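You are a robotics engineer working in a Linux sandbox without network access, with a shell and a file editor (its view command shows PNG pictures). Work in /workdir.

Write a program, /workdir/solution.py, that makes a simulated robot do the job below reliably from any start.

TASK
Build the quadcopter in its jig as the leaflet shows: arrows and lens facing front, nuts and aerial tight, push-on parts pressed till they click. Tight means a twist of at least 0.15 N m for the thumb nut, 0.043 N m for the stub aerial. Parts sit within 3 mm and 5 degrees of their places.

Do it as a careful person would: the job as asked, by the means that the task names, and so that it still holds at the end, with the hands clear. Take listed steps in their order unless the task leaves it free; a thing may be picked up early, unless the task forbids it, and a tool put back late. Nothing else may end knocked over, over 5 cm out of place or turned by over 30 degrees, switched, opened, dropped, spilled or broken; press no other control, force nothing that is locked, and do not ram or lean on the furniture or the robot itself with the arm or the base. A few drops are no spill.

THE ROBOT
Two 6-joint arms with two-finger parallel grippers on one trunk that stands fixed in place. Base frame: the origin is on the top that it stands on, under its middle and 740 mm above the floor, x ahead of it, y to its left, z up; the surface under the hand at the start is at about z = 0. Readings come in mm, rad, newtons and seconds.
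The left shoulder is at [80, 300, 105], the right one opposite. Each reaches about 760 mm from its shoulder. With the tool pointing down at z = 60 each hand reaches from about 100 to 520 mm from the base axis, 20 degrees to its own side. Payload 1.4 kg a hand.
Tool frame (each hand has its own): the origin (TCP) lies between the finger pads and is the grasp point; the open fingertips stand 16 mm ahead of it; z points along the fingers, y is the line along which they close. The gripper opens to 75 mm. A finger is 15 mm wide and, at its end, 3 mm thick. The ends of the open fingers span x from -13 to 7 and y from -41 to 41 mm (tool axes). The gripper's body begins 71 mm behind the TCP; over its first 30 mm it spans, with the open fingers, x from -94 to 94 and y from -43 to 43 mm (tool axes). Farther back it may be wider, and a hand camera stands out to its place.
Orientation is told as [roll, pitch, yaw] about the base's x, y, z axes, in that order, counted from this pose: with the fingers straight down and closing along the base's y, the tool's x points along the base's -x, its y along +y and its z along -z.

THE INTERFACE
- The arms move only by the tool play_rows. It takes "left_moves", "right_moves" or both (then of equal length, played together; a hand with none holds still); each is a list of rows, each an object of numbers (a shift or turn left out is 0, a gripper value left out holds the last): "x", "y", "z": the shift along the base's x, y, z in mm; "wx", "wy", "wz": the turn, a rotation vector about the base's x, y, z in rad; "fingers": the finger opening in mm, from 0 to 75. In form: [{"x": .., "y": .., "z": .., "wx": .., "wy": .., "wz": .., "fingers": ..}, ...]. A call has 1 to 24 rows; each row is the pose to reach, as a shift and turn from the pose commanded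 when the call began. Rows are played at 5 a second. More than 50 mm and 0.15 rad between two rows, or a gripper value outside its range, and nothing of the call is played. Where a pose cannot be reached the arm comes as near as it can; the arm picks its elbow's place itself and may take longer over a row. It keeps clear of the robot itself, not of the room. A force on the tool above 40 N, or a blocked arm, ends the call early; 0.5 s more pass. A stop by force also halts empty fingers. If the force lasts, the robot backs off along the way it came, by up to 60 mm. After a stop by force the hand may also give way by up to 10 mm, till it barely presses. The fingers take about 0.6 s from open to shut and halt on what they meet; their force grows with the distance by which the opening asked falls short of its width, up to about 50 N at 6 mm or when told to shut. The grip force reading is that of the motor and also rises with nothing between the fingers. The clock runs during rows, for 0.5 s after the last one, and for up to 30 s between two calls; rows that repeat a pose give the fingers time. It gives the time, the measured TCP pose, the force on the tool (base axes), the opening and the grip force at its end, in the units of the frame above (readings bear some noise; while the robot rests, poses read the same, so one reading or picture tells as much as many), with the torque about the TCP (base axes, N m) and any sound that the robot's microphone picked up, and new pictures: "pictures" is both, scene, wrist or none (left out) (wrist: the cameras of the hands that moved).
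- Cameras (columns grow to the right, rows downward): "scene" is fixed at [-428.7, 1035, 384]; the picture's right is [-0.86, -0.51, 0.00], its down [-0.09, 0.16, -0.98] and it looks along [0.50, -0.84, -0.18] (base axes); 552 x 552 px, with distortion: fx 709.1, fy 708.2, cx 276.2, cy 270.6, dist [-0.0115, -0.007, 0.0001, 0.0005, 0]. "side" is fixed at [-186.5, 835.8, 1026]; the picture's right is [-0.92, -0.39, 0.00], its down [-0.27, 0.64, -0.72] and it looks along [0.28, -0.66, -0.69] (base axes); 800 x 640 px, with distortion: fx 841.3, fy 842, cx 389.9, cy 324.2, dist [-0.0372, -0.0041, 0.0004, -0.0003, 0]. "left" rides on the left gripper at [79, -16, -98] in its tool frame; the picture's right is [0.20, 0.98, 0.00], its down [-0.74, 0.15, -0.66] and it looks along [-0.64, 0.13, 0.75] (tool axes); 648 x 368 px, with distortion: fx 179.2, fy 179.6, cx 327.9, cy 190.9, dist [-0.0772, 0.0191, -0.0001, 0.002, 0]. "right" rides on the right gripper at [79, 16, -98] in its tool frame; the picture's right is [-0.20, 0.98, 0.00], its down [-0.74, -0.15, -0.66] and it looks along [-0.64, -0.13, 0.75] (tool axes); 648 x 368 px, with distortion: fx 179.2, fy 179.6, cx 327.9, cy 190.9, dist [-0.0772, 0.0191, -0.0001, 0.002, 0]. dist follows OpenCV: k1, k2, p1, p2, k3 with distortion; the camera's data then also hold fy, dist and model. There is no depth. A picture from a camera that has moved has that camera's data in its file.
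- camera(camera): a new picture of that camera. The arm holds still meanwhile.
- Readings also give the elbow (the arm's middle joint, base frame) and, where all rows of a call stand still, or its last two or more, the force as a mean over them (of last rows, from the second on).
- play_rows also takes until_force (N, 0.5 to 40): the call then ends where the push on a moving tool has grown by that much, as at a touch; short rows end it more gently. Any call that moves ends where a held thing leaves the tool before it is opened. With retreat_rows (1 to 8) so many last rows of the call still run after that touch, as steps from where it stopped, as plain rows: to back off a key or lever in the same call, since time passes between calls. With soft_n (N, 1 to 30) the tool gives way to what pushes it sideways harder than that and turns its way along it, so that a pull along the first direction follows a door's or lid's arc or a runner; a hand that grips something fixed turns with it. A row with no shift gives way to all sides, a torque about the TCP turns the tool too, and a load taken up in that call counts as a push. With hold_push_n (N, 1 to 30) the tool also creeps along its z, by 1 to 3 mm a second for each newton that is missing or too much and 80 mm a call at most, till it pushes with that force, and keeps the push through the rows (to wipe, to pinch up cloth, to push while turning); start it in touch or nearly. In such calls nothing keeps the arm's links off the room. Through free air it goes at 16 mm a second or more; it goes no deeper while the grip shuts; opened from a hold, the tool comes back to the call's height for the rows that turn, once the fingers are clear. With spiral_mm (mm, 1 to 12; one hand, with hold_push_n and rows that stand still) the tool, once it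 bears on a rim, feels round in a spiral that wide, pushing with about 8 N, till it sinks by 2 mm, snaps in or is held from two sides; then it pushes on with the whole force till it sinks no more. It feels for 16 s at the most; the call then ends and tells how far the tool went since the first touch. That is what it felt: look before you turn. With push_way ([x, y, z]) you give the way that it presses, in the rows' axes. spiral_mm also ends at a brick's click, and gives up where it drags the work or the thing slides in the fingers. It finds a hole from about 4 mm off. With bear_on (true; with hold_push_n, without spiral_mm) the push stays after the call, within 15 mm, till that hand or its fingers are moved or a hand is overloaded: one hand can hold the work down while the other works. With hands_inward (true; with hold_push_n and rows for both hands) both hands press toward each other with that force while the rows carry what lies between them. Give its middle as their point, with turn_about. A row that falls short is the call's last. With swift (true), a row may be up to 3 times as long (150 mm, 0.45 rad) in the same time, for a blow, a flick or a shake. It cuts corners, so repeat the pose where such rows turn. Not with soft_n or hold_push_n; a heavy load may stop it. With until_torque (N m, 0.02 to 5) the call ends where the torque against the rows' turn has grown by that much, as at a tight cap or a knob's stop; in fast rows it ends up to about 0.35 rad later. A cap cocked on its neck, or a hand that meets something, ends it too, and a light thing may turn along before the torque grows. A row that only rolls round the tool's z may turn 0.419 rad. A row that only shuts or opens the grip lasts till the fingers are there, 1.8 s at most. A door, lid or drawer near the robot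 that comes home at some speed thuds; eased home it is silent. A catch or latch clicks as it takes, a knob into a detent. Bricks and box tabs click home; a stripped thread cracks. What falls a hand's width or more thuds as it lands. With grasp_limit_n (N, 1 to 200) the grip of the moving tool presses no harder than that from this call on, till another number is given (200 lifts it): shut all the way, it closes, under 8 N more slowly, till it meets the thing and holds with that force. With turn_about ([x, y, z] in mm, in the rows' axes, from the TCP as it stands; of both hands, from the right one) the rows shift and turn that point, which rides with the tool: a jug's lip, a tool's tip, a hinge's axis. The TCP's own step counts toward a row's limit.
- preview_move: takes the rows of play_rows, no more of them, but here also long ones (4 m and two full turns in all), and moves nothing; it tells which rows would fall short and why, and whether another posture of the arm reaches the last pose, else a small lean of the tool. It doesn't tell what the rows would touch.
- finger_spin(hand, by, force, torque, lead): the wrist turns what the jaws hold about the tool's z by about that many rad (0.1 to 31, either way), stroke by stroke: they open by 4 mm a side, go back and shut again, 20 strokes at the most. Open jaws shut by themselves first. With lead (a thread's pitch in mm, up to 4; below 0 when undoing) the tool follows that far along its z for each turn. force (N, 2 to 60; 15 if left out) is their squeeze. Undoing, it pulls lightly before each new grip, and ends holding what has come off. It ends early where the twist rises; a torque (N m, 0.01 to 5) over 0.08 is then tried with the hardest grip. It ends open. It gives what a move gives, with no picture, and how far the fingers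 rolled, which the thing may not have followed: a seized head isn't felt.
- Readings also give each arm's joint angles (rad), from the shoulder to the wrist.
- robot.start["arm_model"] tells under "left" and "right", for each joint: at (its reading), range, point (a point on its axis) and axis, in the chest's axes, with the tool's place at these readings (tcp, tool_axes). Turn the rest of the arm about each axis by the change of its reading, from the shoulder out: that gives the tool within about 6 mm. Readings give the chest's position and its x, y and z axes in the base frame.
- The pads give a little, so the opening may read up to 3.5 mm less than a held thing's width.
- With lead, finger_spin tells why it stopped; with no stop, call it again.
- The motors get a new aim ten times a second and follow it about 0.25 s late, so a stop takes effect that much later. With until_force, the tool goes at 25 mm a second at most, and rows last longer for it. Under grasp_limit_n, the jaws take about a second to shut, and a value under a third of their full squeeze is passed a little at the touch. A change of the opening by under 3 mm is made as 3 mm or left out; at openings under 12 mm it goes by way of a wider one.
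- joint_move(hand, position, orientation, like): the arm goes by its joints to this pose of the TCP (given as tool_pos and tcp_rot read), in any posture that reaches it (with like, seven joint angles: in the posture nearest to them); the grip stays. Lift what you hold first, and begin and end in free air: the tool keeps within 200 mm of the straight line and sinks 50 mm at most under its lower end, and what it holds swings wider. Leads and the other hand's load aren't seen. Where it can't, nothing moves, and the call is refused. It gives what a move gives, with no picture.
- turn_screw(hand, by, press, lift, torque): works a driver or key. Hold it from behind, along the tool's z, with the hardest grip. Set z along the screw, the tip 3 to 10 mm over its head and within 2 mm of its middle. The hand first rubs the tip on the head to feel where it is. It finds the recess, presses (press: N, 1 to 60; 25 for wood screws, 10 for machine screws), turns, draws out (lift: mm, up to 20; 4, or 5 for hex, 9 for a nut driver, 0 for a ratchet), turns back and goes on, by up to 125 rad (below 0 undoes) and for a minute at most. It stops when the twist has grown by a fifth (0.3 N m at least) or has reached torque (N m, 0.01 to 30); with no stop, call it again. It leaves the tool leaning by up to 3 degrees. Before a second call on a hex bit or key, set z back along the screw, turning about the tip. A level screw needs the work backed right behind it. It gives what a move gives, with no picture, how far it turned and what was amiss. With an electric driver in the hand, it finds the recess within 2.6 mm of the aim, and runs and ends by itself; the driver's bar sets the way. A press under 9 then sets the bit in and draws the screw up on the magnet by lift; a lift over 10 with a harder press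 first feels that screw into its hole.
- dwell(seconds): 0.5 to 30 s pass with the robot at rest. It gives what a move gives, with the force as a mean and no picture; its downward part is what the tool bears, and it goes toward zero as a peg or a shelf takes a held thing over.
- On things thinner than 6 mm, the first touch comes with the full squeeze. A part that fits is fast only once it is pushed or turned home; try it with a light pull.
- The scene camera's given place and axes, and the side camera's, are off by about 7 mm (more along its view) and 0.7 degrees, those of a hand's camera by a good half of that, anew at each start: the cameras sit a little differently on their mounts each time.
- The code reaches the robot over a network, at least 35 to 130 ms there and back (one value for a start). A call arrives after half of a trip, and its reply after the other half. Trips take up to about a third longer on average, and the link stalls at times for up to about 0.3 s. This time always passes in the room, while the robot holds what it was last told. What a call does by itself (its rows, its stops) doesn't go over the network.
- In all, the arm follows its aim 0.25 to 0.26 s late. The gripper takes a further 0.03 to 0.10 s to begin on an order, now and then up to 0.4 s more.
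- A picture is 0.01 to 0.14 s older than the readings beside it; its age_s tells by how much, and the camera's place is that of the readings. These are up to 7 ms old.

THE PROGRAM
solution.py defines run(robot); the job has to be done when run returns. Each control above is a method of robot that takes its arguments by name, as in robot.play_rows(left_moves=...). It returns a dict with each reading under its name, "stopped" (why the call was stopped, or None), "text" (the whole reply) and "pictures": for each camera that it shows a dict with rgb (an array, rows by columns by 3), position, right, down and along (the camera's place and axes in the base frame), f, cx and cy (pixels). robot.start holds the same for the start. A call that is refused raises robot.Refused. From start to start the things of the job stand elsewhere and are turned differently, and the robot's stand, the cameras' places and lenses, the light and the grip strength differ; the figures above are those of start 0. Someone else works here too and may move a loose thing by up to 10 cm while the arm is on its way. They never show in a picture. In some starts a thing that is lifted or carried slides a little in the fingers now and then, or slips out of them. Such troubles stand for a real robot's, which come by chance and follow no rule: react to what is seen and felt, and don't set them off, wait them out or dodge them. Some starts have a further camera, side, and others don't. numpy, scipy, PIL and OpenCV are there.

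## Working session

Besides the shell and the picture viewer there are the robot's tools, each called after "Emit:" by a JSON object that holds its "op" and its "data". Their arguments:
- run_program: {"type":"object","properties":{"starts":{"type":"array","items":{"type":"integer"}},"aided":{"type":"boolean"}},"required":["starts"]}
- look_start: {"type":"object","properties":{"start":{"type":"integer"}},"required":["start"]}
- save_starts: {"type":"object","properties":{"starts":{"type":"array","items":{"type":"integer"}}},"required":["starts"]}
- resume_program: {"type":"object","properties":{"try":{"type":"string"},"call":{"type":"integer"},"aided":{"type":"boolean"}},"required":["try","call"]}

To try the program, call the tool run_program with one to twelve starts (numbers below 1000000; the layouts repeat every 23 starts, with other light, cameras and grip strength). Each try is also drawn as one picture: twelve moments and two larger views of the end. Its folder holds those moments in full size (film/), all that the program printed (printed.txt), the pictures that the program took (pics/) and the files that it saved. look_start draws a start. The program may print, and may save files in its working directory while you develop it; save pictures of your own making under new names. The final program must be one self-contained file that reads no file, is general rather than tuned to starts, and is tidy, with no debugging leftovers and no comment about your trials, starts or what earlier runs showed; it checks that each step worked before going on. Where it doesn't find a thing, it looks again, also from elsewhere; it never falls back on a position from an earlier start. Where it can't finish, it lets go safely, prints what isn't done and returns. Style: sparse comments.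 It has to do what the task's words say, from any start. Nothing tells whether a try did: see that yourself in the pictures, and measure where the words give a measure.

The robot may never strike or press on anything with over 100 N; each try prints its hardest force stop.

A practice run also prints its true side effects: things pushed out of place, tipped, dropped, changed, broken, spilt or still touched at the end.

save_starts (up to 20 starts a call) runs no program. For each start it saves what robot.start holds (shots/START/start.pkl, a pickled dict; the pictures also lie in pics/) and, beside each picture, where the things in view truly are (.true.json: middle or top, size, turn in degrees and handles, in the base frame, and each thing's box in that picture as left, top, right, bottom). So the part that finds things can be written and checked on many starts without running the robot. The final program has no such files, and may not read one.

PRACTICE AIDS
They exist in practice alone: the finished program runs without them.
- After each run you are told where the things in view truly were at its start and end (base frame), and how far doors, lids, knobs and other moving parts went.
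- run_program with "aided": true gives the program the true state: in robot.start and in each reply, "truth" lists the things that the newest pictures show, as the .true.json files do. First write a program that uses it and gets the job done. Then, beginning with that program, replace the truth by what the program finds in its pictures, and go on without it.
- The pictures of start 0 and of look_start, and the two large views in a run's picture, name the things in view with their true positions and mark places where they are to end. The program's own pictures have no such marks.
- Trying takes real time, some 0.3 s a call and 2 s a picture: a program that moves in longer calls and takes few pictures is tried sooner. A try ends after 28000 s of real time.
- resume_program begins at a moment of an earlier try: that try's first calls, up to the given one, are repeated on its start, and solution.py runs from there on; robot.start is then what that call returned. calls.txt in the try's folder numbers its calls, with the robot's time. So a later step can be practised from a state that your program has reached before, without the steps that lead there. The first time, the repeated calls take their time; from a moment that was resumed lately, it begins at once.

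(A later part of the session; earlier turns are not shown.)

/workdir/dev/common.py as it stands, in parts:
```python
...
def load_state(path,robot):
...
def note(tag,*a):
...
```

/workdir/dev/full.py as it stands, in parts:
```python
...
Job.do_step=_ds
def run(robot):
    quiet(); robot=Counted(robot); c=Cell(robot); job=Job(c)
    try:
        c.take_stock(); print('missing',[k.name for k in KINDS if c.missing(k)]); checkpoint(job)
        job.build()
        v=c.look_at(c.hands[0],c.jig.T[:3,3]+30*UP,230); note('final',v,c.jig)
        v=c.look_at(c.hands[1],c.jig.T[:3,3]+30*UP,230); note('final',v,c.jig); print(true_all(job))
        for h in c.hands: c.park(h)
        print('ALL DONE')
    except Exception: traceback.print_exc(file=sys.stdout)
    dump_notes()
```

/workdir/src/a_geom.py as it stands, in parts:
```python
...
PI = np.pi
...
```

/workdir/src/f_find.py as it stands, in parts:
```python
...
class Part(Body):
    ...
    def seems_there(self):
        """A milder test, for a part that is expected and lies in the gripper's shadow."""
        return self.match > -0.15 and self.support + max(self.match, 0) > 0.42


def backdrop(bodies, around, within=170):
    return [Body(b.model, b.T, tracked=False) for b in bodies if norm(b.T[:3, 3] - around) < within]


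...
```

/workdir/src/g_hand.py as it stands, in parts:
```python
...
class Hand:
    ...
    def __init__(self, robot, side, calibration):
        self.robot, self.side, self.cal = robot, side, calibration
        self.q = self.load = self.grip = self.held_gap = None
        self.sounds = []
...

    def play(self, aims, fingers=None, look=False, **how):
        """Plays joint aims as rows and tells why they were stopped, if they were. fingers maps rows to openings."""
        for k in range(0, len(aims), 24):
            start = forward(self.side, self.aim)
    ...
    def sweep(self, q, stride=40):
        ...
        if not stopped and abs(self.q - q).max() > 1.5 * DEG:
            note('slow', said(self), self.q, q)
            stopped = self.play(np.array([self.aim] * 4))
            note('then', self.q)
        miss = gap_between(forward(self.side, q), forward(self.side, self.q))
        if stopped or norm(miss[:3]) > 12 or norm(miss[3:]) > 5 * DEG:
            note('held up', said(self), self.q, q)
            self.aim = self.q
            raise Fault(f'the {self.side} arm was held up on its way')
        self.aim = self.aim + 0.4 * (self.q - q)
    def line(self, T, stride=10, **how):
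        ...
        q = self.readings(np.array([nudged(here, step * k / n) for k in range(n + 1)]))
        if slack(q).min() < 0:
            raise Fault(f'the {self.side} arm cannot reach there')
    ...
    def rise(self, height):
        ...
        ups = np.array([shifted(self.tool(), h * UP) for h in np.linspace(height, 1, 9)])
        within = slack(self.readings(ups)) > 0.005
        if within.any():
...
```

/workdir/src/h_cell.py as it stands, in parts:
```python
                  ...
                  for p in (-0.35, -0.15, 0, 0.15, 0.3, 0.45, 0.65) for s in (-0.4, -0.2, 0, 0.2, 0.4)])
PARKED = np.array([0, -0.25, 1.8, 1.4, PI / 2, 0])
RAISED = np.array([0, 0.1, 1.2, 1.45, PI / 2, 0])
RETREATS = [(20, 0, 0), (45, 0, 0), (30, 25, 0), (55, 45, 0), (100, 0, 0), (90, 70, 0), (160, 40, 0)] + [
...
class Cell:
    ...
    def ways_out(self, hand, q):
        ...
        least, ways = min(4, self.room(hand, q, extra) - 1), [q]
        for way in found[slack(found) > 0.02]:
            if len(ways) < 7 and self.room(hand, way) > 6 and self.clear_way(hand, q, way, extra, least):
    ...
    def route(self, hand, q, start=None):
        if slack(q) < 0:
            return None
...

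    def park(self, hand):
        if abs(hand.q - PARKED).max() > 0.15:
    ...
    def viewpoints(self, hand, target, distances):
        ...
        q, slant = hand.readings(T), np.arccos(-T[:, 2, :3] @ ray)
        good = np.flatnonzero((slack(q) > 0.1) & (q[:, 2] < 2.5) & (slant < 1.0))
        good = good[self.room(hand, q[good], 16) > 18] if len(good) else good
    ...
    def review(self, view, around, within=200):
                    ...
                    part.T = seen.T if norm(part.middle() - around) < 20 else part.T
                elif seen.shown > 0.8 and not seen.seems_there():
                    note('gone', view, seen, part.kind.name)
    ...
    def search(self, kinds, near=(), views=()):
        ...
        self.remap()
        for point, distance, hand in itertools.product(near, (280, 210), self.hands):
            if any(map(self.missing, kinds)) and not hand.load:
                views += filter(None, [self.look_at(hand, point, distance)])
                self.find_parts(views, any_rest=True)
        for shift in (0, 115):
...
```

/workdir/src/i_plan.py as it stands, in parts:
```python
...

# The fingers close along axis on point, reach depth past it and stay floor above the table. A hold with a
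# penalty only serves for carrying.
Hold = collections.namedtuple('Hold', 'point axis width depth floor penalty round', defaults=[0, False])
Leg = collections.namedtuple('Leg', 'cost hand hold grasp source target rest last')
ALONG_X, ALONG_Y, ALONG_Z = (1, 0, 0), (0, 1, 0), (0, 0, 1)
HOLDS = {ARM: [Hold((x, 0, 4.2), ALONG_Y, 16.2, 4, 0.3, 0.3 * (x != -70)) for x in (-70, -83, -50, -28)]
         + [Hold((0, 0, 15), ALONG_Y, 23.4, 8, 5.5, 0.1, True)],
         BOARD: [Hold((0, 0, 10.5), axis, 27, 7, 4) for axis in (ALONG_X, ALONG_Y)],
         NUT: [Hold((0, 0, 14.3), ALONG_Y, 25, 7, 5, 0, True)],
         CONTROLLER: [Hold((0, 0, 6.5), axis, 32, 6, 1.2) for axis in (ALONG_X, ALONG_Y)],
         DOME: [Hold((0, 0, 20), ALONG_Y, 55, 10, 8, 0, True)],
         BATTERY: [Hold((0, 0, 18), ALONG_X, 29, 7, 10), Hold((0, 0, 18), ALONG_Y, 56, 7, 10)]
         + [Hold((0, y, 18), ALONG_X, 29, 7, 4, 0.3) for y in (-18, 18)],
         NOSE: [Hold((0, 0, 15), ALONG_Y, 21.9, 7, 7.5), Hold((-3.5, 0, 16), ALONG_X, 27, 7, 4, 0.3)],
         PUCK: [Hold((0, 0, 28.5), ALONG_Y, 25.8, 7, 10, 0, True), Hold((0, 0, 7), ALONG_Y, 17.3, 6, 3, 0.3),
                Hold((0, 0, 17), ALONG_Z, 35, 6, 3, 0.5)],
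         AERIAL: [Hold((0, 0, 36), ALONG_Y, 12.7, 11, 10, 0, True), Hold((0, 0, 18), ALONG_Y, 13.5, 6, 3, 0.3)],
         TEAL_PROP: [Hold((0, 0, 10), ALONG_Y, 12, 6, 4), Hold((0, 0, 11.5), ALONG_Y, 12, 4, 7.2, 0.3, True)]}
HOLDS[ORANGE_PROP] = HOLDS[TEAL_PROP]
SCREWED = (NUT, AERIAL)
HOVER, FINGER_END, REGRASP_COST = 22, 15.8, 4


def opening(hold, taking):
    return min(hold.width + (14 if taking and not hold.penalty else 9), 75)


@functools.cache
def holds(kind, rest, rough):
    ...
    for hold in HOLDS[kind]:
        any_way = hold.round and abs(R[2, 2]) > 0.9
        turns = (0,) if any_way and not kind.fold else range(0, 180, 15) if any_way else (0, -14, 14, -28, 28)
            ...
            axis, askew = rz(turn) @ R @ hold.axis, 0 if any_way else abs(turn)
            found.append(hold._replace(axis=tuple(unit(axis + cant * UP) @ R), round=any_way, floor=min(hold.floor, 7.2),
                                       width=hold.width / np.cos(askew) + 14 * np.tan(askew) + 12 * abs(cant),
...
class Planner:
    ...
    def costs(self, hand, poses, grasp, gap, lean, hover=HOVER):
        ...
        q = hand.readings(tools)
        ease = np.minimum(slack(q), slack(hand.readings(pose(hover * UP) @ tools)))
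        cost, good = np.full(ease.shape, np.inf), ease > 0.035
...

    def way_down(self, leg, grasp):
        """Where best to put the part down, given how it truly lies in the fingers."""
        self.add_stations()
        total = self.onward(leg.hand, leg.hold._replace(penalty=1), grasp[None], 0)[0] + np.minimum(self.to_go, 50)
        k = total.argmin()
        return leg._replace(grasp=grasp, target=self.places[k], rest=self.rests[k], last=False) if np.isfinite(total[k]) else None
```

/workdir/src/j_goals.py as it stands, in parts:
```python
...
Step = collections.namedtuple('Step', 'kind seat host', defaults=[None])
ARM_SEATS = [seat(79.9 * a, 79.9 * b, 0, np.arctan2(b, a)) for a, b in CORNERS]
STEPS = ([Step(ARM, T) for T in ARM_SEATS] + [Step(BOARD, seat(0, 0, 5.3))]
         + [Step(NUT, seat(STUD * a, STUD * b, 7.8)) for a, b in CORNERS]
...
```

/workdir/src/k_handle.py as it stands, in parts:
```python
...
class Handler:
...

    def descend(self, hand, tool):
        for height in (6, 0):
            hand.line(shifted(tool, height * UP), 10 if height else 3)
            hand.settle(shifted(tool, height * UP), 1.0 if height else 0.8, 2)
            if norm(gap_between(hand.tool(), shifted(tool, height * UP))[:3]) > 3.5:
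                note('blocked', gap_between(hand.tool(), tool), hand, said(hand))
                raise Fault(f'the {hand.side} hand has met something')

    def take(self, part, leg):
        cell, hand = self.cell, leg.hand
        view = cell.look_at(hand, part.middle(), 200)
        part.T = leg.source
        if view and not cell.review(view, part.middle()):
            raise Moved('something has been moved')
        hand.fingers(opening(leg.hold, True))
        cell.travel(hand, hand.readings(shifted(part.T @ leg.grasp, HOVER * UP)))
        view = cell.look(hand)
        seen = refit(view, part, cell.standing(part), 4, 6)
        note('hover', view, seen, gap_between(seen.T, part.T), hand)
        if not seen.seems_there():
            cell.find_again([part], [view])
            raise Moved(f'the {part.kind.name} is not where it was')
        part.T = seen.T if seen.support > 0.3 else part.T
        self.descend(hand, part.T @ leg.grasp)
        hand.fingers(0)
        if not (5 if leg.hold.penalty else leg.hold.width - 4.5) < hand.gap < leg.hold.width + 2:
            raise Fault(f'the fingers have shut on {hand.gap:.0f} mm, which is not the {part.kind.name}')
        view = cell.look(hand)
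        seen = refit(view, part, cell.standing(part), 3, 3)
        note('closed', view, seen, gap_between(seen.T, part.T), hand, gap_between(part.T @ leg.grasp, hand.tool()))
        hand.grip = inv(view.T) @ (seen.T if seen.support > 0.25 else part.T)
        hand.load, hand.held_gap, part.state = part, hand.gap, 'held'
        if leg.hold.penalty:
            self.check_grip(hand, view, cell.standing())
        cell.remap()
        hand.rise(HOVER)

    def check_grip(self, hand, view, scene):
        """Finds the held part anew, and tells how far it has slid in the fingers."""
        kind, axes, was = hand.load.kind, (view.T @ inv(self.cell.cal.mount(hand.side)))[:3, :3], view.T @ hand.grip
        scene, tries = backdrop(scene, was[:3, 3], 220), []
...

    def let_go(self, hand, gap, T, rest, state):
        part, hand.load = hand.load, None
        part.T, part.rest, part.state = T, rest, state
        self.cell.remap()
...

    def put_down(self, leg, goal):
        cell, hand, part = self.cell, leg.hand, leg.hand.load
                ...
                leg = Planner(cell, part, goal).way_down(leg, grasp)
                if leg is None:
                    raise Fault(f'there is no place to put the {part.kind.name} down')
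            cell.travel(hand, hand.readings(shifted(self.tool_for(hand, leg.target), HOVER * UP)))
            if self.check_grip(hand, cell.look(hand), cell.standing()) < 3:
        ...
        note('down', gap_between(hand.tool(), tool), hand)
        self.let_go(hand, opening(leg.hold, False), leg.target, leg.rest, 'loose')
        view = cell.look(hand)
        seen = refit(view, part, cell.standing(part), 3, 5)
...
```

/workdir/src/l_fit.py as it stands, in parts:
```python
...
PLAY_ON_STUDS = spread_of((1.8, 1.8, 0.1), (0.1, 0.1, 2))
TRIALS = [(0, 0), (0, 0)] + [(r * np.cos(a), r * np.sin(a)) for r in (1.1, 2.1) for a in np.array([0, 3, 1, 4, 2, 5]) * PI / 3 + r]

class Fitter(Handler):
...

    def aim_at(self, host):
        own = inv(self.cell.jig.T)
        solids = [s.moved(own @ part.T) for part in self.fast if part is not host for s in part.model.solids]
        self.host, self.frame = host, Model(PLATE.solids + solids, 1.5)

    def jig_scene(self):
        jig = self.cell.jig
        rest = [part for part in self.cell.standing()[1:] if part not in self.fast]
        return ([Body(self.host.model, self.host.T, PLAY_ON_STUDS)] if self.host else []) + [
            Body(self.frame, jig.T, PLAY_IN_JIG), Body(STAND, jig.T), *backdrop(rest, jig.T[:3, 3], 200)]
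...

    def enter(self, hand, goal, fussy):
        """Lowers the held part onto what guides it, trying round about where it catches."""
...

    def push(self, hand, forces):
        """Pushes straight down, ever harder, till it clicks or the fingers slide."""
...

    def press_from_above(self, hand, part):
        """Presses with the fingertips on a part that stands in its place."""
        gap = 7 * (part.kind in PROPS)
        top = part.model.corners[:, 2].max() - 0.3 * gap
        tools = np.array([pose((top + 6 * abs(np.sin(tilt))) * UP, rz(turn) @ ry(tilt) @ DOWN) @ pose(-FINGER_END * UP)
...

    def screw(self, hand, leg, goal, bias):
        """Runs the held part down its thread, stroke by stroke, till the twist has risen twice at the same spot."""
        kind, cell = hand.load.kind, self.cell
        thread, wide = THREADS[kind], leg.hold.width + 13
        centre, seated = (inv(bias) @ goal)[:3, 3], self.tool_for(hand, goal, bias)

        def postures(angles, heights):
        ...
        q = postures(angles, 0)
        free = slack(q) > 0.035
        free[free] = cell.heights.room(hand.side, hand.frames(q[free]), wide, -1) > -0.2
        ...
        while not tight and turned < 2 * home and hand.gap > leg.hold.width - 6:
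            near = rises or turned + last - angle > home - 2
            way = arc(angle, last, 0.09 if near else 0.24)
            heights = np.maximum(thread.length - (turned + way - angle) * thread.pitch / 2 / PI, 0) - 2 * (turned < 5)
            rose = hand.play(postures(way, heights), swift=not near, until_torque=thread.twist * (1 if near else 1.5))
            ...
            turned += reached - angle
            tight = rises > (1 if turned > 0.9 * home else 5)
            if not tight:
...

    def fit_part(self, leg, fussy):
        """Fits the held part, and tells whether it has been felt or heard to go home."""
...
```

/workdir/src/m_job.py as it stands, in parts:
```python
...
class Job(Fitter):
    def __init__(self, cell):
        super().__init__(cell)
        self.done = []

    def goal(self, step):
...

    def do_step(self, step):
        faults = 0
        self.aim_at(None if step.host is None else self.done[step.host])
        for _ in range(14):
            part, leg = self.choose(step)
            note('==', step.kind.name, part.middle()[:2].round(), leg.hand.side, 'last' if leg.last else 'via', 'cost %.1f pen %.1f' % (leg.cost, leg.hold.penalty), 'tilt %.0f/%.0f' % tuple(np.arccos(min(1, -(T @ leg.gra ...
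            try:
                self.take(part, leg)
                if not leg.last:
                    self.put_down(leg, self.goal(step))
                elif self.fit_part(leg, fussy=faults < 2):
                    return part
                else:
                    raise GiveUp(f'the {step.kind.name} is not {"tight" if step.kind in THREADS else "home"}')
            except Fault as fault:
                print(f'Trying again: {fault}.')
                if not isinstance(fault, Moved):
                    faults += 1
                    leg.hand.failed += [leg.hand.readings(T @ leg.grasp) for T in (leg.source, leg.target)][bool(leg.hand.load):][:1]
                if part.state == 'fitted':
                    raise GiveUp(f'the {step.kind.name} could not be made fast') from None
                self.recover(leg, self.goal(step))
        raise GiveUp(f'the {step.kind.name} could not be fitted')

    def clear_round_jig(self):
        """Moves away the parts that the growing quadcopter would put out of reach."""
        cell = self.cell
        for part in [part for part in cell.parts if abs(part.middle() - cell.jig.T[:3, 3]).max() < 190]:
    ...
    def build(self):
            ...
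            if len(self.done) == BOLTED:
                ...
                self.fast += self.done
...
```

```bash
cd /workdir && mv src src_new && mv src_034 src && cat > /tmp/cl.py <<'E'
exec(open('dev/lib.py').read())
for d in ('034_start24','034_start30','034_start34','034_start36'):
    c=load_state(glob.glob('runs/%s/ck_*_s5.pkl'%d)[0],None); out=collections.defaultdict(list)
    for tag,v,b in pickle.load(open('runs/%s/notes.pkl'%d,'rb')):
        if tag=='closed':
            G=c.cal.mount(v['side'])@inv(v['T'])@b[0][1]; a=G[1,:2]; yaw=wrap(np.arctan2(a[1],a[0]),PI/2)/DEG
            out[v['side']].append('%s %.1f'%(b[0][0].split()[-1][:4],G[1,3])+('/%.1f'%yaw if b[0][0].split()[-1][:4] in ('arm','boar','cont','batt','came') else ''))
    for s in out: print(d,s,' | '.join(out[s][:24]))
E
python /tmp/cl.py; mv src src_034; mv src_new src
```

```text
034_start24 left arm 0.7/0.7 | arm -0.5/0.2 | arm -0.4/-0.2 | arm -0.7/-0.5 | boar 0.1/-0.4 | nut -0.2 | nut -0.1 | nut -0.0 | nut -0.1 | cont -0.1/-0.2 | cove -0.1 | batt -0.1/-0.1 | batt -0.3/0.4 | came -3.7/1.8 | came -0.5/1.4 | puck -0.2 | aeri -0.1 | prop -0.1 | prop -0.2 | prop -0.2
034_start24 right arm -0.1/-0.0 | cont -0.1/0.2 | cove -2.1 | came 0.1/-0.4 | came -0.0/-0.2 | puck 0.2 | prop 0.1 | prop -0.2 | prop -1.1 | prop 0.0
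034_start30 left arm 0.4/-0.6 | arm -0.2/0.0 | arm -0.7/0.4 | arm -0.0/-0.2 | arm -0.3/-0.1 | nut 0.0 | nut 0.0 | nut 0.1 | nut -3.7 | nut -0.2 | batt 0.0/-0.1 | batt -0.2/-0.0 | came 0.3/0.6 | puck -1.2 | puck -0.3 | aeri -0.1 | aeri 0.0 | prop 0.2
034_start30 right boar 0.3/0.2 | cont 0.2/-0.2 | cove 0.0 | came 0.2/-0.7 | aeri 0.3 | prop -0.5 | prop -0.1 | prop 0.2 | prop 0.4 | prop -0.0
034_start34 right arm 0.2/-0.4 | arm -0.7/0.3 | arm 0.4/-0.5 | arm -0.8/-0.8 | boar 0.0/-0.0 | nut -0.6 | nut -0.3 | cont 2.6/-26.9
034_start34 left arm 0.9/1.0 | arm -0.3/-0.3 | nut 0.0 | nut 0.1 | nut 0.1 | nut 0.1
034_start36 right arm -0.5/0.5 | arm 0.3/-0.3 | arm 0.1/-0.1 | arm 0.4/0.1 | boar -0.2/0.4 | cont 0.0/0.6 | cont -0.0/0.3 | cove 0.1 | batt 0.1/-0.3 | came 0.5/-1.1 | puck -0.3 | puck 0.0 | aeri 0.3 | prop -0.2 | prop -0.5 | prop 0.3 | prop -0.3
034_start36 left arm -0.2/0.2 | arm 0.3/0.3 | arm 1.0/0.9 | nut 0.2 | nut 0.2 | batt 0.1/0.1 | came -0.3/1.9 | aeri 0.4
```

```bash
cd /workdir && cat > /tmp/ed.py <<'E'
def sub(f,a,b,n=1):
    s=open('/workdir/src/'+f).read(); assert s.count(a)>=1,(f,a); assert n!=1 or s.count(a)==1,(f,a,s.count(a)); open('/workdir/src/'+f,'w').write(s.replace(a,b))
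def cut(f,a,b,new):
    s=open('/workdir/src/'+f).read(); assert s.count(a)==1,(f,a,s.count(a)); i=s.index(a); j=len(s) if b is None else s.index(b,i+1); open('/workdir/src/'+f,'w').write(s[:i]+new+s[j:])
E
python - <<'E'
exec(open('/tmp/ed.py').read())
# ---- hand
sub('g_hand.py','''    def play(self, aims, fingers=None, look=False, **how):
        """Plays joint aims as rows and tells why they were stopped, if they were. fingers maps rows to openings."""
''','''    def slack(self, q):
        """Both the readings and the true angles have to stay within the joints' ranges."""
        return np.minimum(slack(q), slack(q + self.cal.errors[self.side][OFFSET]) - 0.02)

    def play(self, aims, fingers=None, look=False, **how):
        """Plays joint aims as rows and tells why they were stopped, if they were. fingers maps rows to openings."""
        if not np.isfinite(aims).all():
            raise Fault(f'the {self.side} arm cannot reach there')
        jump = gap_between(forward(self.side, aims[0]), forward(self.side, self.aim))
        if max(norm(jump[:3]) / 49, norm(jump[3:]) / 0.145) > (3 if how.get('swift') else 1):
            self.ease(aims[0], 0)
''')
sub('g_hand.py','''            note('slow', said(self), self.q, q)
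            stopped = self.play(np.array([self.aim] * 4))
            note('then', self.q)
''','''            stopped = self.play(np.array([self.aim] * 4))
''')
sub('g_hand.py','''            note('held up', said(self), self.q, q)
            self.aim = self.q
''','''            note('held up', said(self), self.q, q, self)
            self.ease(self.q, 0)
''')
sub('g_hand.py',"if slack(q).min() < 0:","if self.slack(q[1:]).min() < min(self.slack(q[0]), 0):")
sub('g_hand.py',"within = slack(self.readings(ups)) > 0.005","within = self.slack(self.readings(ups)) > 0.002")
sub('h_cell.py',"found[slack(found) > 0.02]","found[hand.slack(found) > 0.02]")
sub('h_cell.py',"if slack(q) < 0:","if hand.slack(q) < -0.01:")
sub('h_cell.py',"(slack(q) > 0.1)","(hand.slack(q) > 0.1)")
sub('h_cell.py',"PARKED = np.array([0, -0.25, 1.8, 1.4, PI / 2, 0])\nRAISED = np.array([0, 0.1, 1.2, 1.45, PI / 2, 0])","PARKED = np.array([0, -0.25, 1.8, 1.35, PI / 2, 0])\nRAISED = np.array([0, 0.1, 1.2, 1.35, PI / 2, 0])")
sub('i_plan.py',"np.minimum(slack(q), slack(hand.readings(pose(hover * UP) @ tools)))","np.minimum(hand.slack(q), hand.slack(hand.readings(pose(hover * UP) @ tools)))")
sub('l_fit.py',"free = slack(q) > 0.035","free = hand.slack(q) > 0.035")
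sub('h_cell.py',"elif seen.shown > 0.8 and not seen.seems_there():","elif seen.shown > 0.8 and seen.is_gone():")
sub('f_find.py','''        return self.match > -0.15 and self.support + max(self.match, 0) > 0.42
''','''        return self.match > -0.15 and self.support + max(self.match, 0) > 0.42

    def is_gone(self):
        """Whether much bare table shows in its place. Glare alone does not make it so."""
        return self.match < -0.22 and self.support < 0.45
''')
# ---- holds
cut('i_plan.py','# The fingers close along axis','SCREWED = ','''# The fingers close along axis on point, reach depth past it and stay floor above the table. A hold with a
# penalty only serves for carrying. What is held is either round about the part's z, and may then be taken from
# any side, or has faces: their normal and how far they are apart.
Hold = collections.namedtuple('Hold', 'point axis width depth floor penalty any_side faces', defaults=[0, False, None])
Leg = collections.namedtuple('Leg', 'cost hand hold grasp source target rest last')
ALONG_X, ALONG_Y, ALONG_Z = (1, 0, 0), (0, 1, 0), (0, 0, 1)


def by_faces(point, axis, width, depth, floor, penalty=0):
    return Hold(point, axis, width, depth, floor, penalty, faces=(axis, width))


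HOLDS = {ARM: [by_faces((x, 0, 4.2), ALONG_Y, 16.2, 4, 0.3, 0.3 * (x != -70)) for x in (-70, -83, -50, -28)]
         + [Hold((0, 0, 15), ALONG_Y, 23.4, 8, 5.5, 0.1, True)],
         BOARD: [by_faces((0, 0, 10.5), axis, 27, 7, 4) for axis in (ALONG_X, ALONG_Y)],
         NUT: [Hold((0, 0, 14.3), ALONG_Y, 25, 7, 5, 0, True)],
         CONTROLLER: [by_faces((0, 0, 6.5), axis, 32, 6, 1.2) for axis in (ALONG_X, ALONG_Y)],
         DOME: [Hold((0, 0, 20), ALONG_Y, 55, 10, 8, 0, True)],
         BATTERY: [by_faces((0, 0, 18), ALONG_X, 29, 7, 10), by_faces((0, 0, 18), ALONG_Y, 56, 7, 10)]
         + [by_faces((0, y, 18), ALONG_X, 29, 7, 4, 0.3) for y in (-18, 18)],
         NOSE: [by_faces((0, 0, 15), ALONG_Y, 21.9, 7, 7.5), by_faces((-3.5, 0, 16), ALONG_X, 27, 7, 4, 0.3)],
         PUCK: [Hold((0, 0, 28.5), ALONG_Y, 25.8, 7, 10, 0, True), Hold((0, 0, 7), ALONG_Y, 17.3, 6, 3, 0.3),
                by_faces((0, 0, 17), ALONG_Z, 35, 6, 3, 0.5)],
         AERIAL: [Hold((0, 0, 36), ALONG_Y, 12.7, 11, 10, 0, True), Hold((0, 0, 18), ALONG_Y, 13.5, 6, 3, 0.3)],
         TEAL_PROP: [Hold((0, 0, 10), ALONG_Y, 12, 6, 4), Hold((0, 0, 11.5), ALONG_Y, 12, 4, 7.2, 0.3, True)]}
HOLDS[ORANGE_PROP] = HOLDS[TEAL_PROP]
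''')
sub('i_plan.py',"any_way = hold.round and","any_way = hold.any_side and")
sub('i_plan.py',"round=any_way, floor","floor")
cut('i_plan.py','    def way_down',None,'''    def way_down(self, leg, grasp):
        """Where best to put the part down, given how it truly lies in the fingers; if need be it drops a little."""
        self.add_stations()
        for drop in (0, 3, 7, 14):
            places, rests = pose(drop * UP) @ self.places[self.ends:], self.rests[self.ends:]
            total = self.costs(leg.hand, places, grasp[None], opening(leg.hold, False), 8)[0] + np.minimum(self.to_go[self.ends:], 50)
            k = total.argmin()
            if np.isfinite(total[k]):
                return leg._replace(grasp=grasp, target=places[k], rest=rests[k], last=False)
        raise Fault(f'there is no place to put the {self.kind.name} down')
''')
sub('j_goals.py','''STEPS = ([Step(ARM, T) for T in ARM_SEATS]''','''# Tightening the nuts turns the arms anticlockwise within their holes' play, so they are laid a little the other way.
ARM_LEAD = pose((-74, 0, 0), rz(-1.1 * DEG)) @ pose((74, 0, 0))
STEPS = ([Step(ARM, T) for T in ARM_SEATS]''')
E
sed -n 1,60p dev/tools.py | head -50
```

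```text
import pickle,json,glob,sys,time,os
np.set_printoptions(precision=2,suppress=True,linewidth=170)
def draw(view,e,scale=3,crop=None,gamma=0.8,pad=15):
    uv=e.uv if e is not None else np.zeros((0,2))
    if crop is None:
        if len(uv)==0: crop=(0,0,648,368)
        else:
            lo=np.maximum(uv.min(0)-pad,0).astype(int); hi=np.minimum(uv.max(0)+pad,view.size).astype(int); crop=(*lo,*hi)
    x0,y0,x1,y1=crop
    im=(255*np.clip(view.image[y0:y1,x0:x1]/255,0,1)**gamma).astype(np.uint8)
    im=cv2.resize(im,None,fx=scale,fy=scale,interpolation=cv2.INTER_CUBIC)
    for k,p in enumerate(uv):
        q=(p-[x0,y0]+0.5)*scale-0.5
        good=hasattr(e,'miss') and e.score[k]>0.25 and abs(e.miss[k])<0.8
        cv2.circle(im,(int(q[0]*8),int(q[1]*8)),6,(0,255,0) if good else (255,0,255),-1,cv2.LINE_AA,3)
    return im[:,:,::-1].copy()
def montage(ims,cols,name='a',labels=None):
    h=max(i.shape[0] for i in ims); w=max(i.shape[1] for i in ims)
    W=np.zeros((((len(ims)+cols-1)//cols)*h,cols*w,3),np.uint8)
    for i,im in enumerate(ims):
        im=im.copy()
        if labels: cv2.putText(im,str(labels[i]),(3,12),0,0.42,(0,255,255),1)
        W[i//cols*h:i//cols*h+im.shape[0],i%cols*w:i%cols*w+im.shape[1]]=im
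    cv2.imwrite('/workdir/pics/%s.png'%name,W)
def rectify(c,o,a,b,ra,rb,S,grid=10,gamma=0.7):
    A=np.arange(ra[0],ra[1],1/S*np.sign(ra[1]-ra[0])); B=np.arange(rb[0],rb[1],1/S*np.sign(rb[1]-rb[0]))
    P=np.array(o)+A[None,:,None]*np.array(a)+B[:,None,None]*np.array(b)
    uv=c.project(P).astype(np.float32)
    im=cv2.remap(c.image,uv[...,0],uv[...,1],cv2.INTER_CUBIC)
    im=(255*np.clip(im/255.,0,1)**gamma).astype(np.uint8)
    if grid:
        for v in range(int(np.ceil(min(ra)/grid))*grid,int(max(ra))+1,grid):
            x=int(abs(v-ra[0])*S); cv2.putText(im,str(v),(x-6,10),0,0.3,(255,255,0),1)
            for w in range(int(np.ceil(min(rb)/grid))*grid,int(max(rb))+1,grid):
                y=int(abs(w-rb[0])*S)
                if x<im.shape[1] and y<im.shape[0]: im[y:y+2,x:x+2]=(0,255,255)
        for w in range(int(np.ceil(min(rb)/grid))*grid,int(max(rb))+1,grid): cv2.putText(im,str(w),(0,int(abs(w-rb[0])*S)+3),0,0.3,(255,255,0),1)
    return im[:,:,::-1].copy()
def fit_dims(make,D,keys,groups,reach=2,rounds=3,sig=3.0,verbose=True):
    """groups: list of (views,bodies); bodies[0] uses the model being measured."""
    D0=dict(D)
    for rd in range(rounds):
        M=Model(make(D))
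        dP=[]
        for k in keys:
            D2=dict(D); D2[k]+=0.01
            c=np.vstack([s.points for s in make(D2)])
            dP.append((c[M.first]*(1-M.share[:,None])+c[M.second]*M.share[:,None]-M.points)/0.01)
        dP=np.array(dP)
        Hs=np.eye(len(keys))/sig**2; gs=np.array([D0[k]-D[k] for k in keys])/sig**2
```

```bash
cd /workdir && python - <<'E'
exec(open('/tmp/ed.py').read())
cut('j_goals.py','ARM_SEATS = ','STEPS = (','''# Tightening the nuts turns the arms anticlockwise within their holes' play, so they are laid a little the other way.
ARM_LEAD = pose((-74, 0, 0), rz(-1.1 * DEG)) @ pose((74, 0, 0))
ARM_SEATS = [seat(79.9 * a, 79.9 * b, 0, np.arctan2(b, a)) @ ARM_LEAD for a, b in CORNERS]
''')
sub('h_cell.py','''        for point, distance, hand in itertools.product(near, (280, 210), self.hands):
            if any(map(self.missing, kinds)) and not hand.load:
                views += filter(None, [self.look_at(hand, point, distance)])
''','''        for point, (distance, slant), hand in itertools.product(near, ((280, 0), (230, 0.55)), self.hands):
            if any(map(self.missing, kinds)) and not hand.load:
                views += filter(None, [self.look_at(hand, point, distance, slant)])
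''')
cut('k_handle.py','    def descend','    def check_grip','''    def descend(self, hand, tool):
        """Brings the open fingers down round a part; where they are to reach the table, till they touch it."""
        for height, stride in ((6, 10), (0, 3)):
            T = shifted(tool, height * UP)
            hand.line(T, stride)
            for tries_left in (2, 1, 0):
                hand.settle(T, 1.0 if height else 0.8, 2)
                if norm(gap_between(hand.tool(), T)[:3]) < 3:
                    break
                if hand.force[2] > 5 or not tries_left:
                    note('blocked', gap_between(hand.tool(), tool), hand, said(hand))
                    raise Fault(f'the {hand.side} hand has met something')
        if apply(tool, finger_points(FINGER_TIP, hand.gap))[:, 2].min() < 1.5 and hand.force[2] < 2.5:
            hand.line(shifted(tool, -1.3 * UP), 2)

    def as_gripped(self, hand, T, hold):
        """The pose of a part once the fingers have centred it, and whether they have also squared it."""
        tool, point = hand.tool(), apply(T, hold.point)
        y, square = tool[:3, 1], hold.faces is not None and hand.gap < hold.faces[1] + 0.5
        axis = T[:3, :3] @ hold.faces[0] if square else y if hold.faces else unit(y - T[:3, 2] * (T[:3, 2] @ y))
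        turn = np.cross(axis * np.sign(axis @ y), y)
        return pose(point + y * ((tool[:3, 3] - point) @ y), rot(unit(turn) * np.arcsin(norm(turn)))) @ pose(-point) @ T, square

    def take(self, part, leg, fussy=True):
        cell, hand, hold = self.cell, leg.hand, leg.hold
        view = cell.look_at(hand, part.middle(), 200)
        part.T = leg.source
        if view and not cell.review(view, part.middle()):
            raise Moved('something has been moved')
        hand.fingers(opening(hold, True))
        cell.travel(hand, hand.readings(shifted(part.T @ leg.grasp, HOVER * UP)))
        view = cell.look(hand)
        seen = refit(view, part, cell.standing(part), 4, 6)
        note('hover', view, seen, gap_between(seen.T, part.T), hand)
        if seen.is_gone() or fussy and not seen.seems_there():
            cell.find_again([part], [view])
            raise Moved(f'the {part.kind.name} is not where it was')
        part.T = seen.T if seen.support > 0.3 else part.T
        self.descend(hand, part.T @ leg.grasp)
        hand.fingers(0)
        if not (5 if hold.penalty else hold.width - 4.5) < hand.gap < hold.width + 2:
            raise Fault(f'the fingers have shut on {hand.gap:.0f} mm, which is not the {part.kind.name}')
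        T, square = self.as_gripped(hand, part.T, hold)
        view = cell.look(hand)
        seen = refit(view, Part(part.kind, T), cell.standing(part), 3, 3, 0.35 if square else 4)
        note('closed', view, seen, gap_between(seen.T, T), hand, gap_between(part.T @ leg.grasp, hand.tool()))
        hand.grip = inv(view.T) @ (seen.T if seen.support > 0.25 else T)
        hand.load, hand.held_gap, part.state = part, hand.gap, 'held'
        if hold.penalty:
            self.check_grip(hand, view, cell.standing())
        cell.remap()
        hand.rise(HOVER)

''')
sub('k_handle.py','''                if leg is None:
                    raise Fault(f'there is no place to put the {part.kind.name} down')
''','')
sub('k_handle.py','''        self.let_go(hand, opening(leg.hold, False), leg.target, leg.rest, 'loose')
''','''        drop = leg.target[2, 3] - part.kind.rests[leg.rest][2, 3]
        self.let_go(hand, opening(leg.hold, False), shifted(leg.target, -drop * UP), leg.rest, 'loose')
''')
sub('k_handle.py',"""            cell.remap()
        else:
            cell.find_again([part], [view])""","""            cell.remap()
        elif seen.is_gone():
            cell.find_again([part], [view])""")

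sub('l_fit.py',"TRIALS = [(0, 0), (0, 0)] + [(r * np.cos(a), r * np.sin(a)) for r in (1.1, 2.1) for a in np.array([0, 3, 1, 4, 2, 5]) * PI / 3 + r]",
 "TRIALS = [(0, 0), (0, 0), (0, 0), (1.5, 0), (-1.5, 0), (0, 1.5), (0, -1.5)]\nSTIRS = [(4, 2.5), (6, 3)]")
sub('l_fit.py','''    def jig_scene(self):
        jig = self.cell.jig
        rest = [part for part in self.cell.standing()[1:] if part not in self.fast]
''','''    def jig_scene(self, but=None):
        jig = self.cell.jig
        rest = [part for part in self.cell.standing(but)[1:] if part not in self.fast]
''')
cut('l_fit.py','    def enter(','    def push(','''    def stir(self, hand, aim, bias, reach, press):
        """Slides the held part round on what it has come to rest on, bearing down lightly, so that it drops in."""
        centre = self.tool_for(hand, shifted(aim, (self.height(hand, aim, bias) - press) * UP), bias)
        way = [reach * share * rz(k * PI / 4 + reach)[0] for k, share in enumerate(np.linspace(0.4, 1, 20))]
        hand.play(hand.readings(np.array([shifted(centre, shift) for shift in way])))
        note(' stirred', gap_between(self.held_at(hand, bias), aim), hand)

    def lower(self, hand, aim, bias, low, high):
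        """Lowers the held part towards low, and tells whether it has got under high."""
        for stirring in (None, *STIRS):
            if stirring:
                self.stir(hand, aim, bias, *stirring)
            hand.line(self.tool_for(hand, shifted(aim, low * UP), bias), 2)
            note('lowered', gap_between(self.held_at(hand, bias), aim), hand, said(hand))
            if self.height(hand, aim, bias) < high:
                return True
        return False

    def entries(self, hand, goal, fussy):
        """Sets the held part onto what guides it, time after time; yields whenever it seems to have gone on."""
        kind = hand.load.kind
        entry, rest = ENTRY[kind], THREADS[kind].length if kind in THREADS else 1.2 * (kind in PUSHED)
        stages = [(entry - 5.5, entry - 2.5)] * (entry - rest > 6) + [(rest - 3, min(rest + 2.2, (rest + entry) / 2 - 0.2))]
        self.cell.travel(hand, hand.readings(self.tool_for(hand, shifted(goal, (entry + 9) * UP))))
        bias, slid = self.sight(hand)
        for trial in TRIALS:
            if slid > 2.5 and fussy:
                raise Fault(f'the {kind.name} has slid in the fingers')
            aim = shifted(goal, np.r_[trial, 0])
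            above = shifted(aim, (entry + 2.5) * UP)
            hand.line(self.tool_for(hand, above, bias))
            hand.settle(self.tool_for(hand, above, bias), 1.2, 1)
            bias, slid = self.sight(hand)
            hand.settle(self.tool_for(hand, above, bias), 0.5, 4)
            note('lined up', gap_between(self.held_at(hand, bias), goal))
            if all(self.lower(hand, aim, bias, *stage) for stage in stages):
                yield bias
            hand.line(shifted(hand.tool(), (entry + 2.5 - self.height(hand, goal, bias)) * UP), 4)

''')
sub('l_fit.py','''    def press_from_above(self, hand, part):
        """Presses with the fingertips on a part that stands in its place."""
''','''    def press_from_above(self, hand, part):
        """Presses with the fingertips on a part that stands in its place."""
        hand.sounds = []
''')
sub('l_fit.py','''    def screw(self, hand, leg, goal, bias):
        """Runs the held part down its thread, stroke by stroke, till the twist has risen twice at the same spot."""
        kind, cell = hand.load.kind, self.cell
        thread, wide = THREADS[kind], leg.hold.width + 13
        centre, seated = (inv(bias) @ goal)[:3, 3], self.tool_for(hand, goal, bias)
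''','''    def screw(self, hand, kind, seat, seated, length):
        """Runs a part down so much of its thread, stroke by stroke, till the twist has risen twice at the same spot.

        seat and seated are the poses of the part and the tool at the thread's end, as the hand reckons them.
        """
        cell, thread, width, centre = self.cell, THREADS[kind], HOLDS[kind][0].width, seat[:3, 3]
        wide = width + 13
''')
cut('l_fit.py',"        part, hand.load = hand.load, None\n        part.T, part.state = goal, 'fitted'","            near = rises","""        home, whole = 2 * PI / thread.pitch * np.array([length, thread.length])
        angle, turned, rises, tight = 0, 0, 0, False
        while not tight and turned < 2 * whole and hand.gap > width - 6:
""")
sub('l_fit.py',"np.maximum(thread.length - (turned","np.maximum(length - (turned")
sub('l_fit.py',"tight = rises > (1 if turned > 0.9 * home else 5)","tight = rises > (1 if turned >= 0.9 * home else 5)")
cut('l_fit.py','    def fit_part',None,'''    def screw_again(self, hand, part):
        """Takes hold of a threaded part that stands on its stud, and turns it on."""
        hold, plan = HOLDS[part.kind][0], Planner(self.cell, part, part.T)
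        grasp = grasps(part.kind, 0, hold)
        cost = plan.onward(hand, hold, grasp, 0)
        g, k = np.unravel_index(cost.argmin(), cost.shape)
        self.cell.travel(hand, hand.readings(shifted(plan.places[k] @ grasp[g], HOVER * UP)))
        hand.fingers(opening(hold, True))
        seat = inv(self.sight(hand)[0]) @ plan.places[k]
        self.descend(hand, seat @ grasp[g])
        hand.fingers(0)
        return self.screw(hand, part.kind, seat, seat @ grasp[g], 0)

    def fit_part(self, leg, fussy):
        """Fits the held part, and tells whether it has been felt or heard to go home."""
        hand, goal, part = leg.hand, leg.target, leg.hand.load
        hand.sounds = []
        for bias in self.entries(hand, goal, fussy):
            if part.kind in THREADS:
                seated = self.tool_for(hand, goal, bias)
                self.leave(hand, goal, 0, 'fitted')
                return self.screw(hand, part.kind, inv(bias) @ goal, seated, THREADS[part.kind].length)
            home = part.kind not in PUSHED or self.push(hand, (8, 13, 17, 20, 23))
            if home or self.height(hand, goal, bias) < 2.4:
                self.let_go(hand, opening(leg.hold, False), goal, 0, 'fitted')
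                return home
        raise Fault(f'the {part.kind.name} does not go into its place')

    def drive_home(self, hand, part):
        """Tries once more to get a part that stands in its place clicked in or tight."""
        try:
            return (self.screw_again if part.kind in THREADS else self.press_from_above)(hand, part)
        except Fault as fault:
            print(f'Trying again: {fault}.')
            hand.failed.append(hand.q)
            self.back_off(hand)
            return False

    def seen_in_place(self, view, part):
        seen, scene = Part(part.kind, part.T), self.jig_scene(part)
        seen.spread, view.spread = spread_of((1.5, 1.5, 1.5), (1, 1, 2)), spread_of(1.5, 0.3)
        fit([view], [*scene, seen], (4, 2.5, 1.5))
        judge(view, seen, scene)
        note('fitted', view, seen, gap_between(seen.T, scene[0].T @ inv(self.host.T if self.host else self.cell.jig.T) @ part.T))
        return seen.shown > 0.3 and seen.support + max(seen.match, 0) > 0.3

    def stays_in_place(self, hand, part):
        """Looks whether a part sits where it was left. It counts as lost only once it has been found elsewhere."""
        cell, views = self.cell, []
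        for slant in (None, 0.2, 0.65):
            view = cell.look(hand) if slant is None else cell.look_at(hand, part.middle(), 190, slant)
            if view and self.seen_in_place(view, part):
                return True
            views += filter(None, [view])
        cell.find_again([part], views)
        if cell.missing(part.kind):
            cell.parts.append(part)
            cell.remap()
        return part in cell.parts

    def measure(self, parts, hand):
        """Finds how the fitted parts truly sit on the base plate."""
        cell = self.cell
        views = [cell.look_at(hand, cell.jig.T[:3, 3] + DECK * UP, 190, slant) for slant in (0.1, 0.65)]
        views, scene = [view for view in views if view], [Body(self.frame, cell.jig.T, PLAY_IN_JIG), Body(STAND, cell.jig.T)]
        seen = [Body(part.model, part.T, PLAY_ON_STUDS) for part in parts]
        for view in views:
            view.spread = spread_of(1.5, 0.3)
        fit(views, scene + seen, (5, 3, 2, 1.5))
        for part, body in zip(parts, seen):
            T = cell.jig.T @ inv(scene[0].T) @ body.T
            note('measured', part.kind.name, body, gap_between(T, part.T @ (inv(ARM_LEAD) if part.kind is ARM else np.eye(4))))
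            part.T = T
        cell.remap()
''')
cut('k_handle.py','    def let_go','    def put_down','''    def leave(self, hand, T, rest, state):
        part, hand.load = hand.load, None
        part.T, part.rest, part.state = T, rest, state
        self.cell.remap()

    def let_go(self, hand, gap, T, rest, state):
        self.leave(hand, T, rest, state)
        hand.fingers(gap)
        hand.rise(HOVER)

''')
sub('m_job.py','        self.done = []\n','        self.done, self.doubts, self.leg = [], [], None\n')
cut('m_job.py','    def do_step','    def clear_round_jig','''    def do_step(self, step):
        faults, moves, goal = 0, 0, self.goal(step)
        self.aim_at(None if step.host is None else self.done[step.host])
        for _ in range(14):
            (part, leg), home = self.choose(step), step.kind not in (*PUSHED, *THREADS)
            note('==', step.kind.name, part.middle()[:2].round(), leg.hand.side, 'last' if leg.last else 'via', 'cost %.1f pen %.1f' % (leg.cost, leg.hold.penalty), 'tilt %.0f/%.0f' % tuple(np.arccos(min(1, -(T @ leg.grasp)[2, 2])) / DEG for T in (leg.source, leg.target)), 't', max(h.reply['time_s'] for h in self.cell.hands))
            try:
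                self.take(part, leg, fussy=moves < 2)
                if leg.last:
                    home = self.fit_part(leg, fussy=faults < 2)
                else:
                    self.put_down(leg, goal)
            except Fault as fault:
                print(f'Trying again: {fault}.')
                if isinstance(fault, Moved):
                    moves += 1
                else:
                    faults += 1
                    leg.hand.failed.append(leg.hand.readings((leg.source if part.state == 'loose' else leg.target) @ leg.grasp))
                self.recover(leg, goal)
            if part.state == 'fitted' and self.stays_in_place(leg.hand, part):
                if not (home or any(self.drive_home(leg.hand, part) for _ in range(3))):
                    self.doubts.append(f'a {step.kind.name} {"has not come tight" if step.kind in THREADS else "has not clicked"}')
                return part
        raise GiveUp(f'the {step.kind.name} could not be fitted')

''')
sub('m_job.py',"amiss = self.measure(self.done[:5], min(self.cell.hands, key=lambda hand: -abs(hand.q - PARKED).max()))","self.measure(self.done[:5], self.cell.hand_out())")
sub('h_cell.py','''    def park(self, hand):''','''    def hand_out(self):
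        return max(self.hands, key=lambda hand: abs(hand.q - PARKED).max())

    def park(self, hand):''')
sub('m_job.py','self.done, self.doubts, self.leg = [], [], None','self.done, self.doubts = [], []')
open('src/m_job.py','a').write('''
    def look_over(self):
        """Notes the parts that no picture of the finished quadcopter shows in their places."""
        cell, unseen = self.cell, [part for part in self.done if part.kind is not CONTROLLER]
        for hand, slant in itertools.product((cell.hand_out(), cell.other(cell.hand_out())), (0.1, 0.6)):
            view = unseen and cell.look_at(hand, cell.jig.T[:3, 3] + DECK * UP, 210, slant)
            for part in list(unseen) if view else ():
                self.aim_at(None, part)
                if self.seen_in_place(view, part):
                    unseen.remove(part)
        self.doubts += [f'a {part.kind.name} cannot be seen in its place' for part in unseen]

    def finish(self):
        """Leaves the hands empty and clear of the work."""
        for hand in self.cell.hands:
            with contextlib.suppress(Fault, GiveUp):
                if hand.load:
                    kind = hand.load.kind
                    self.recover(Leg(0, hand, hand.hold, None, None, None, 0, True), self.goal(next(s for s in STEPS if s.kind is kind)))
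        for hand, _ in itertools.product(self.cell.hands, range(3)):
            with contextlib.suppress(Fault):
                if abs(hand.q - PARKED).max() > 0.15:
                    self.back_off(hand)
                    self.cell.park(hand)
''')
open('src/z_run.py','w').write('''

def run(robot):
    job = Job(Cell(robot))
    try:
        job.cell.take_stock()
        job.build()
        job.look_over()
    except (Fault, GiveUp) as trouble:
        print(f'Stopping: {trouble}.')
    finally:
        job.finish()
    to_do = [f'a {step.kind.name} is not fitted' for step in STEPS[len(job.done):]]
    print('Not done: ' + '; '.join(job.doubts + to_do) + '.' if job.doubts or to_do else 'The quadcopter is built.')
''')
sub('l_fit.py','''    def aim_at(self, host):
        own = inv(self.cell.jig.T)
        solids = [s.moved(own @ part.T) for part in self.fast if part is not host for s in part.model.solids]
''','''    def aim_at(self, host, but=None):
        own = inv(self.cell.jig.T)
        solids = [s.moved(own @ part.T) for part in self.fast if part not in (host, but) for s in part.model.solids]
''')
sub('k_handle.py',"hand.load, hand.held_gap, part.state = part, hand.gap, 'held'","hand.load, hand.hold, hand.held_gap, part.state = part, hold, hand.gap, 'held'")
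sub('g_hand.py',"self.q = self.load = self.grip = self.held_gap = None","self.q = self.load = self.hold = self.grip = self.held_gap = None")
E
```

```text
(no output)
```

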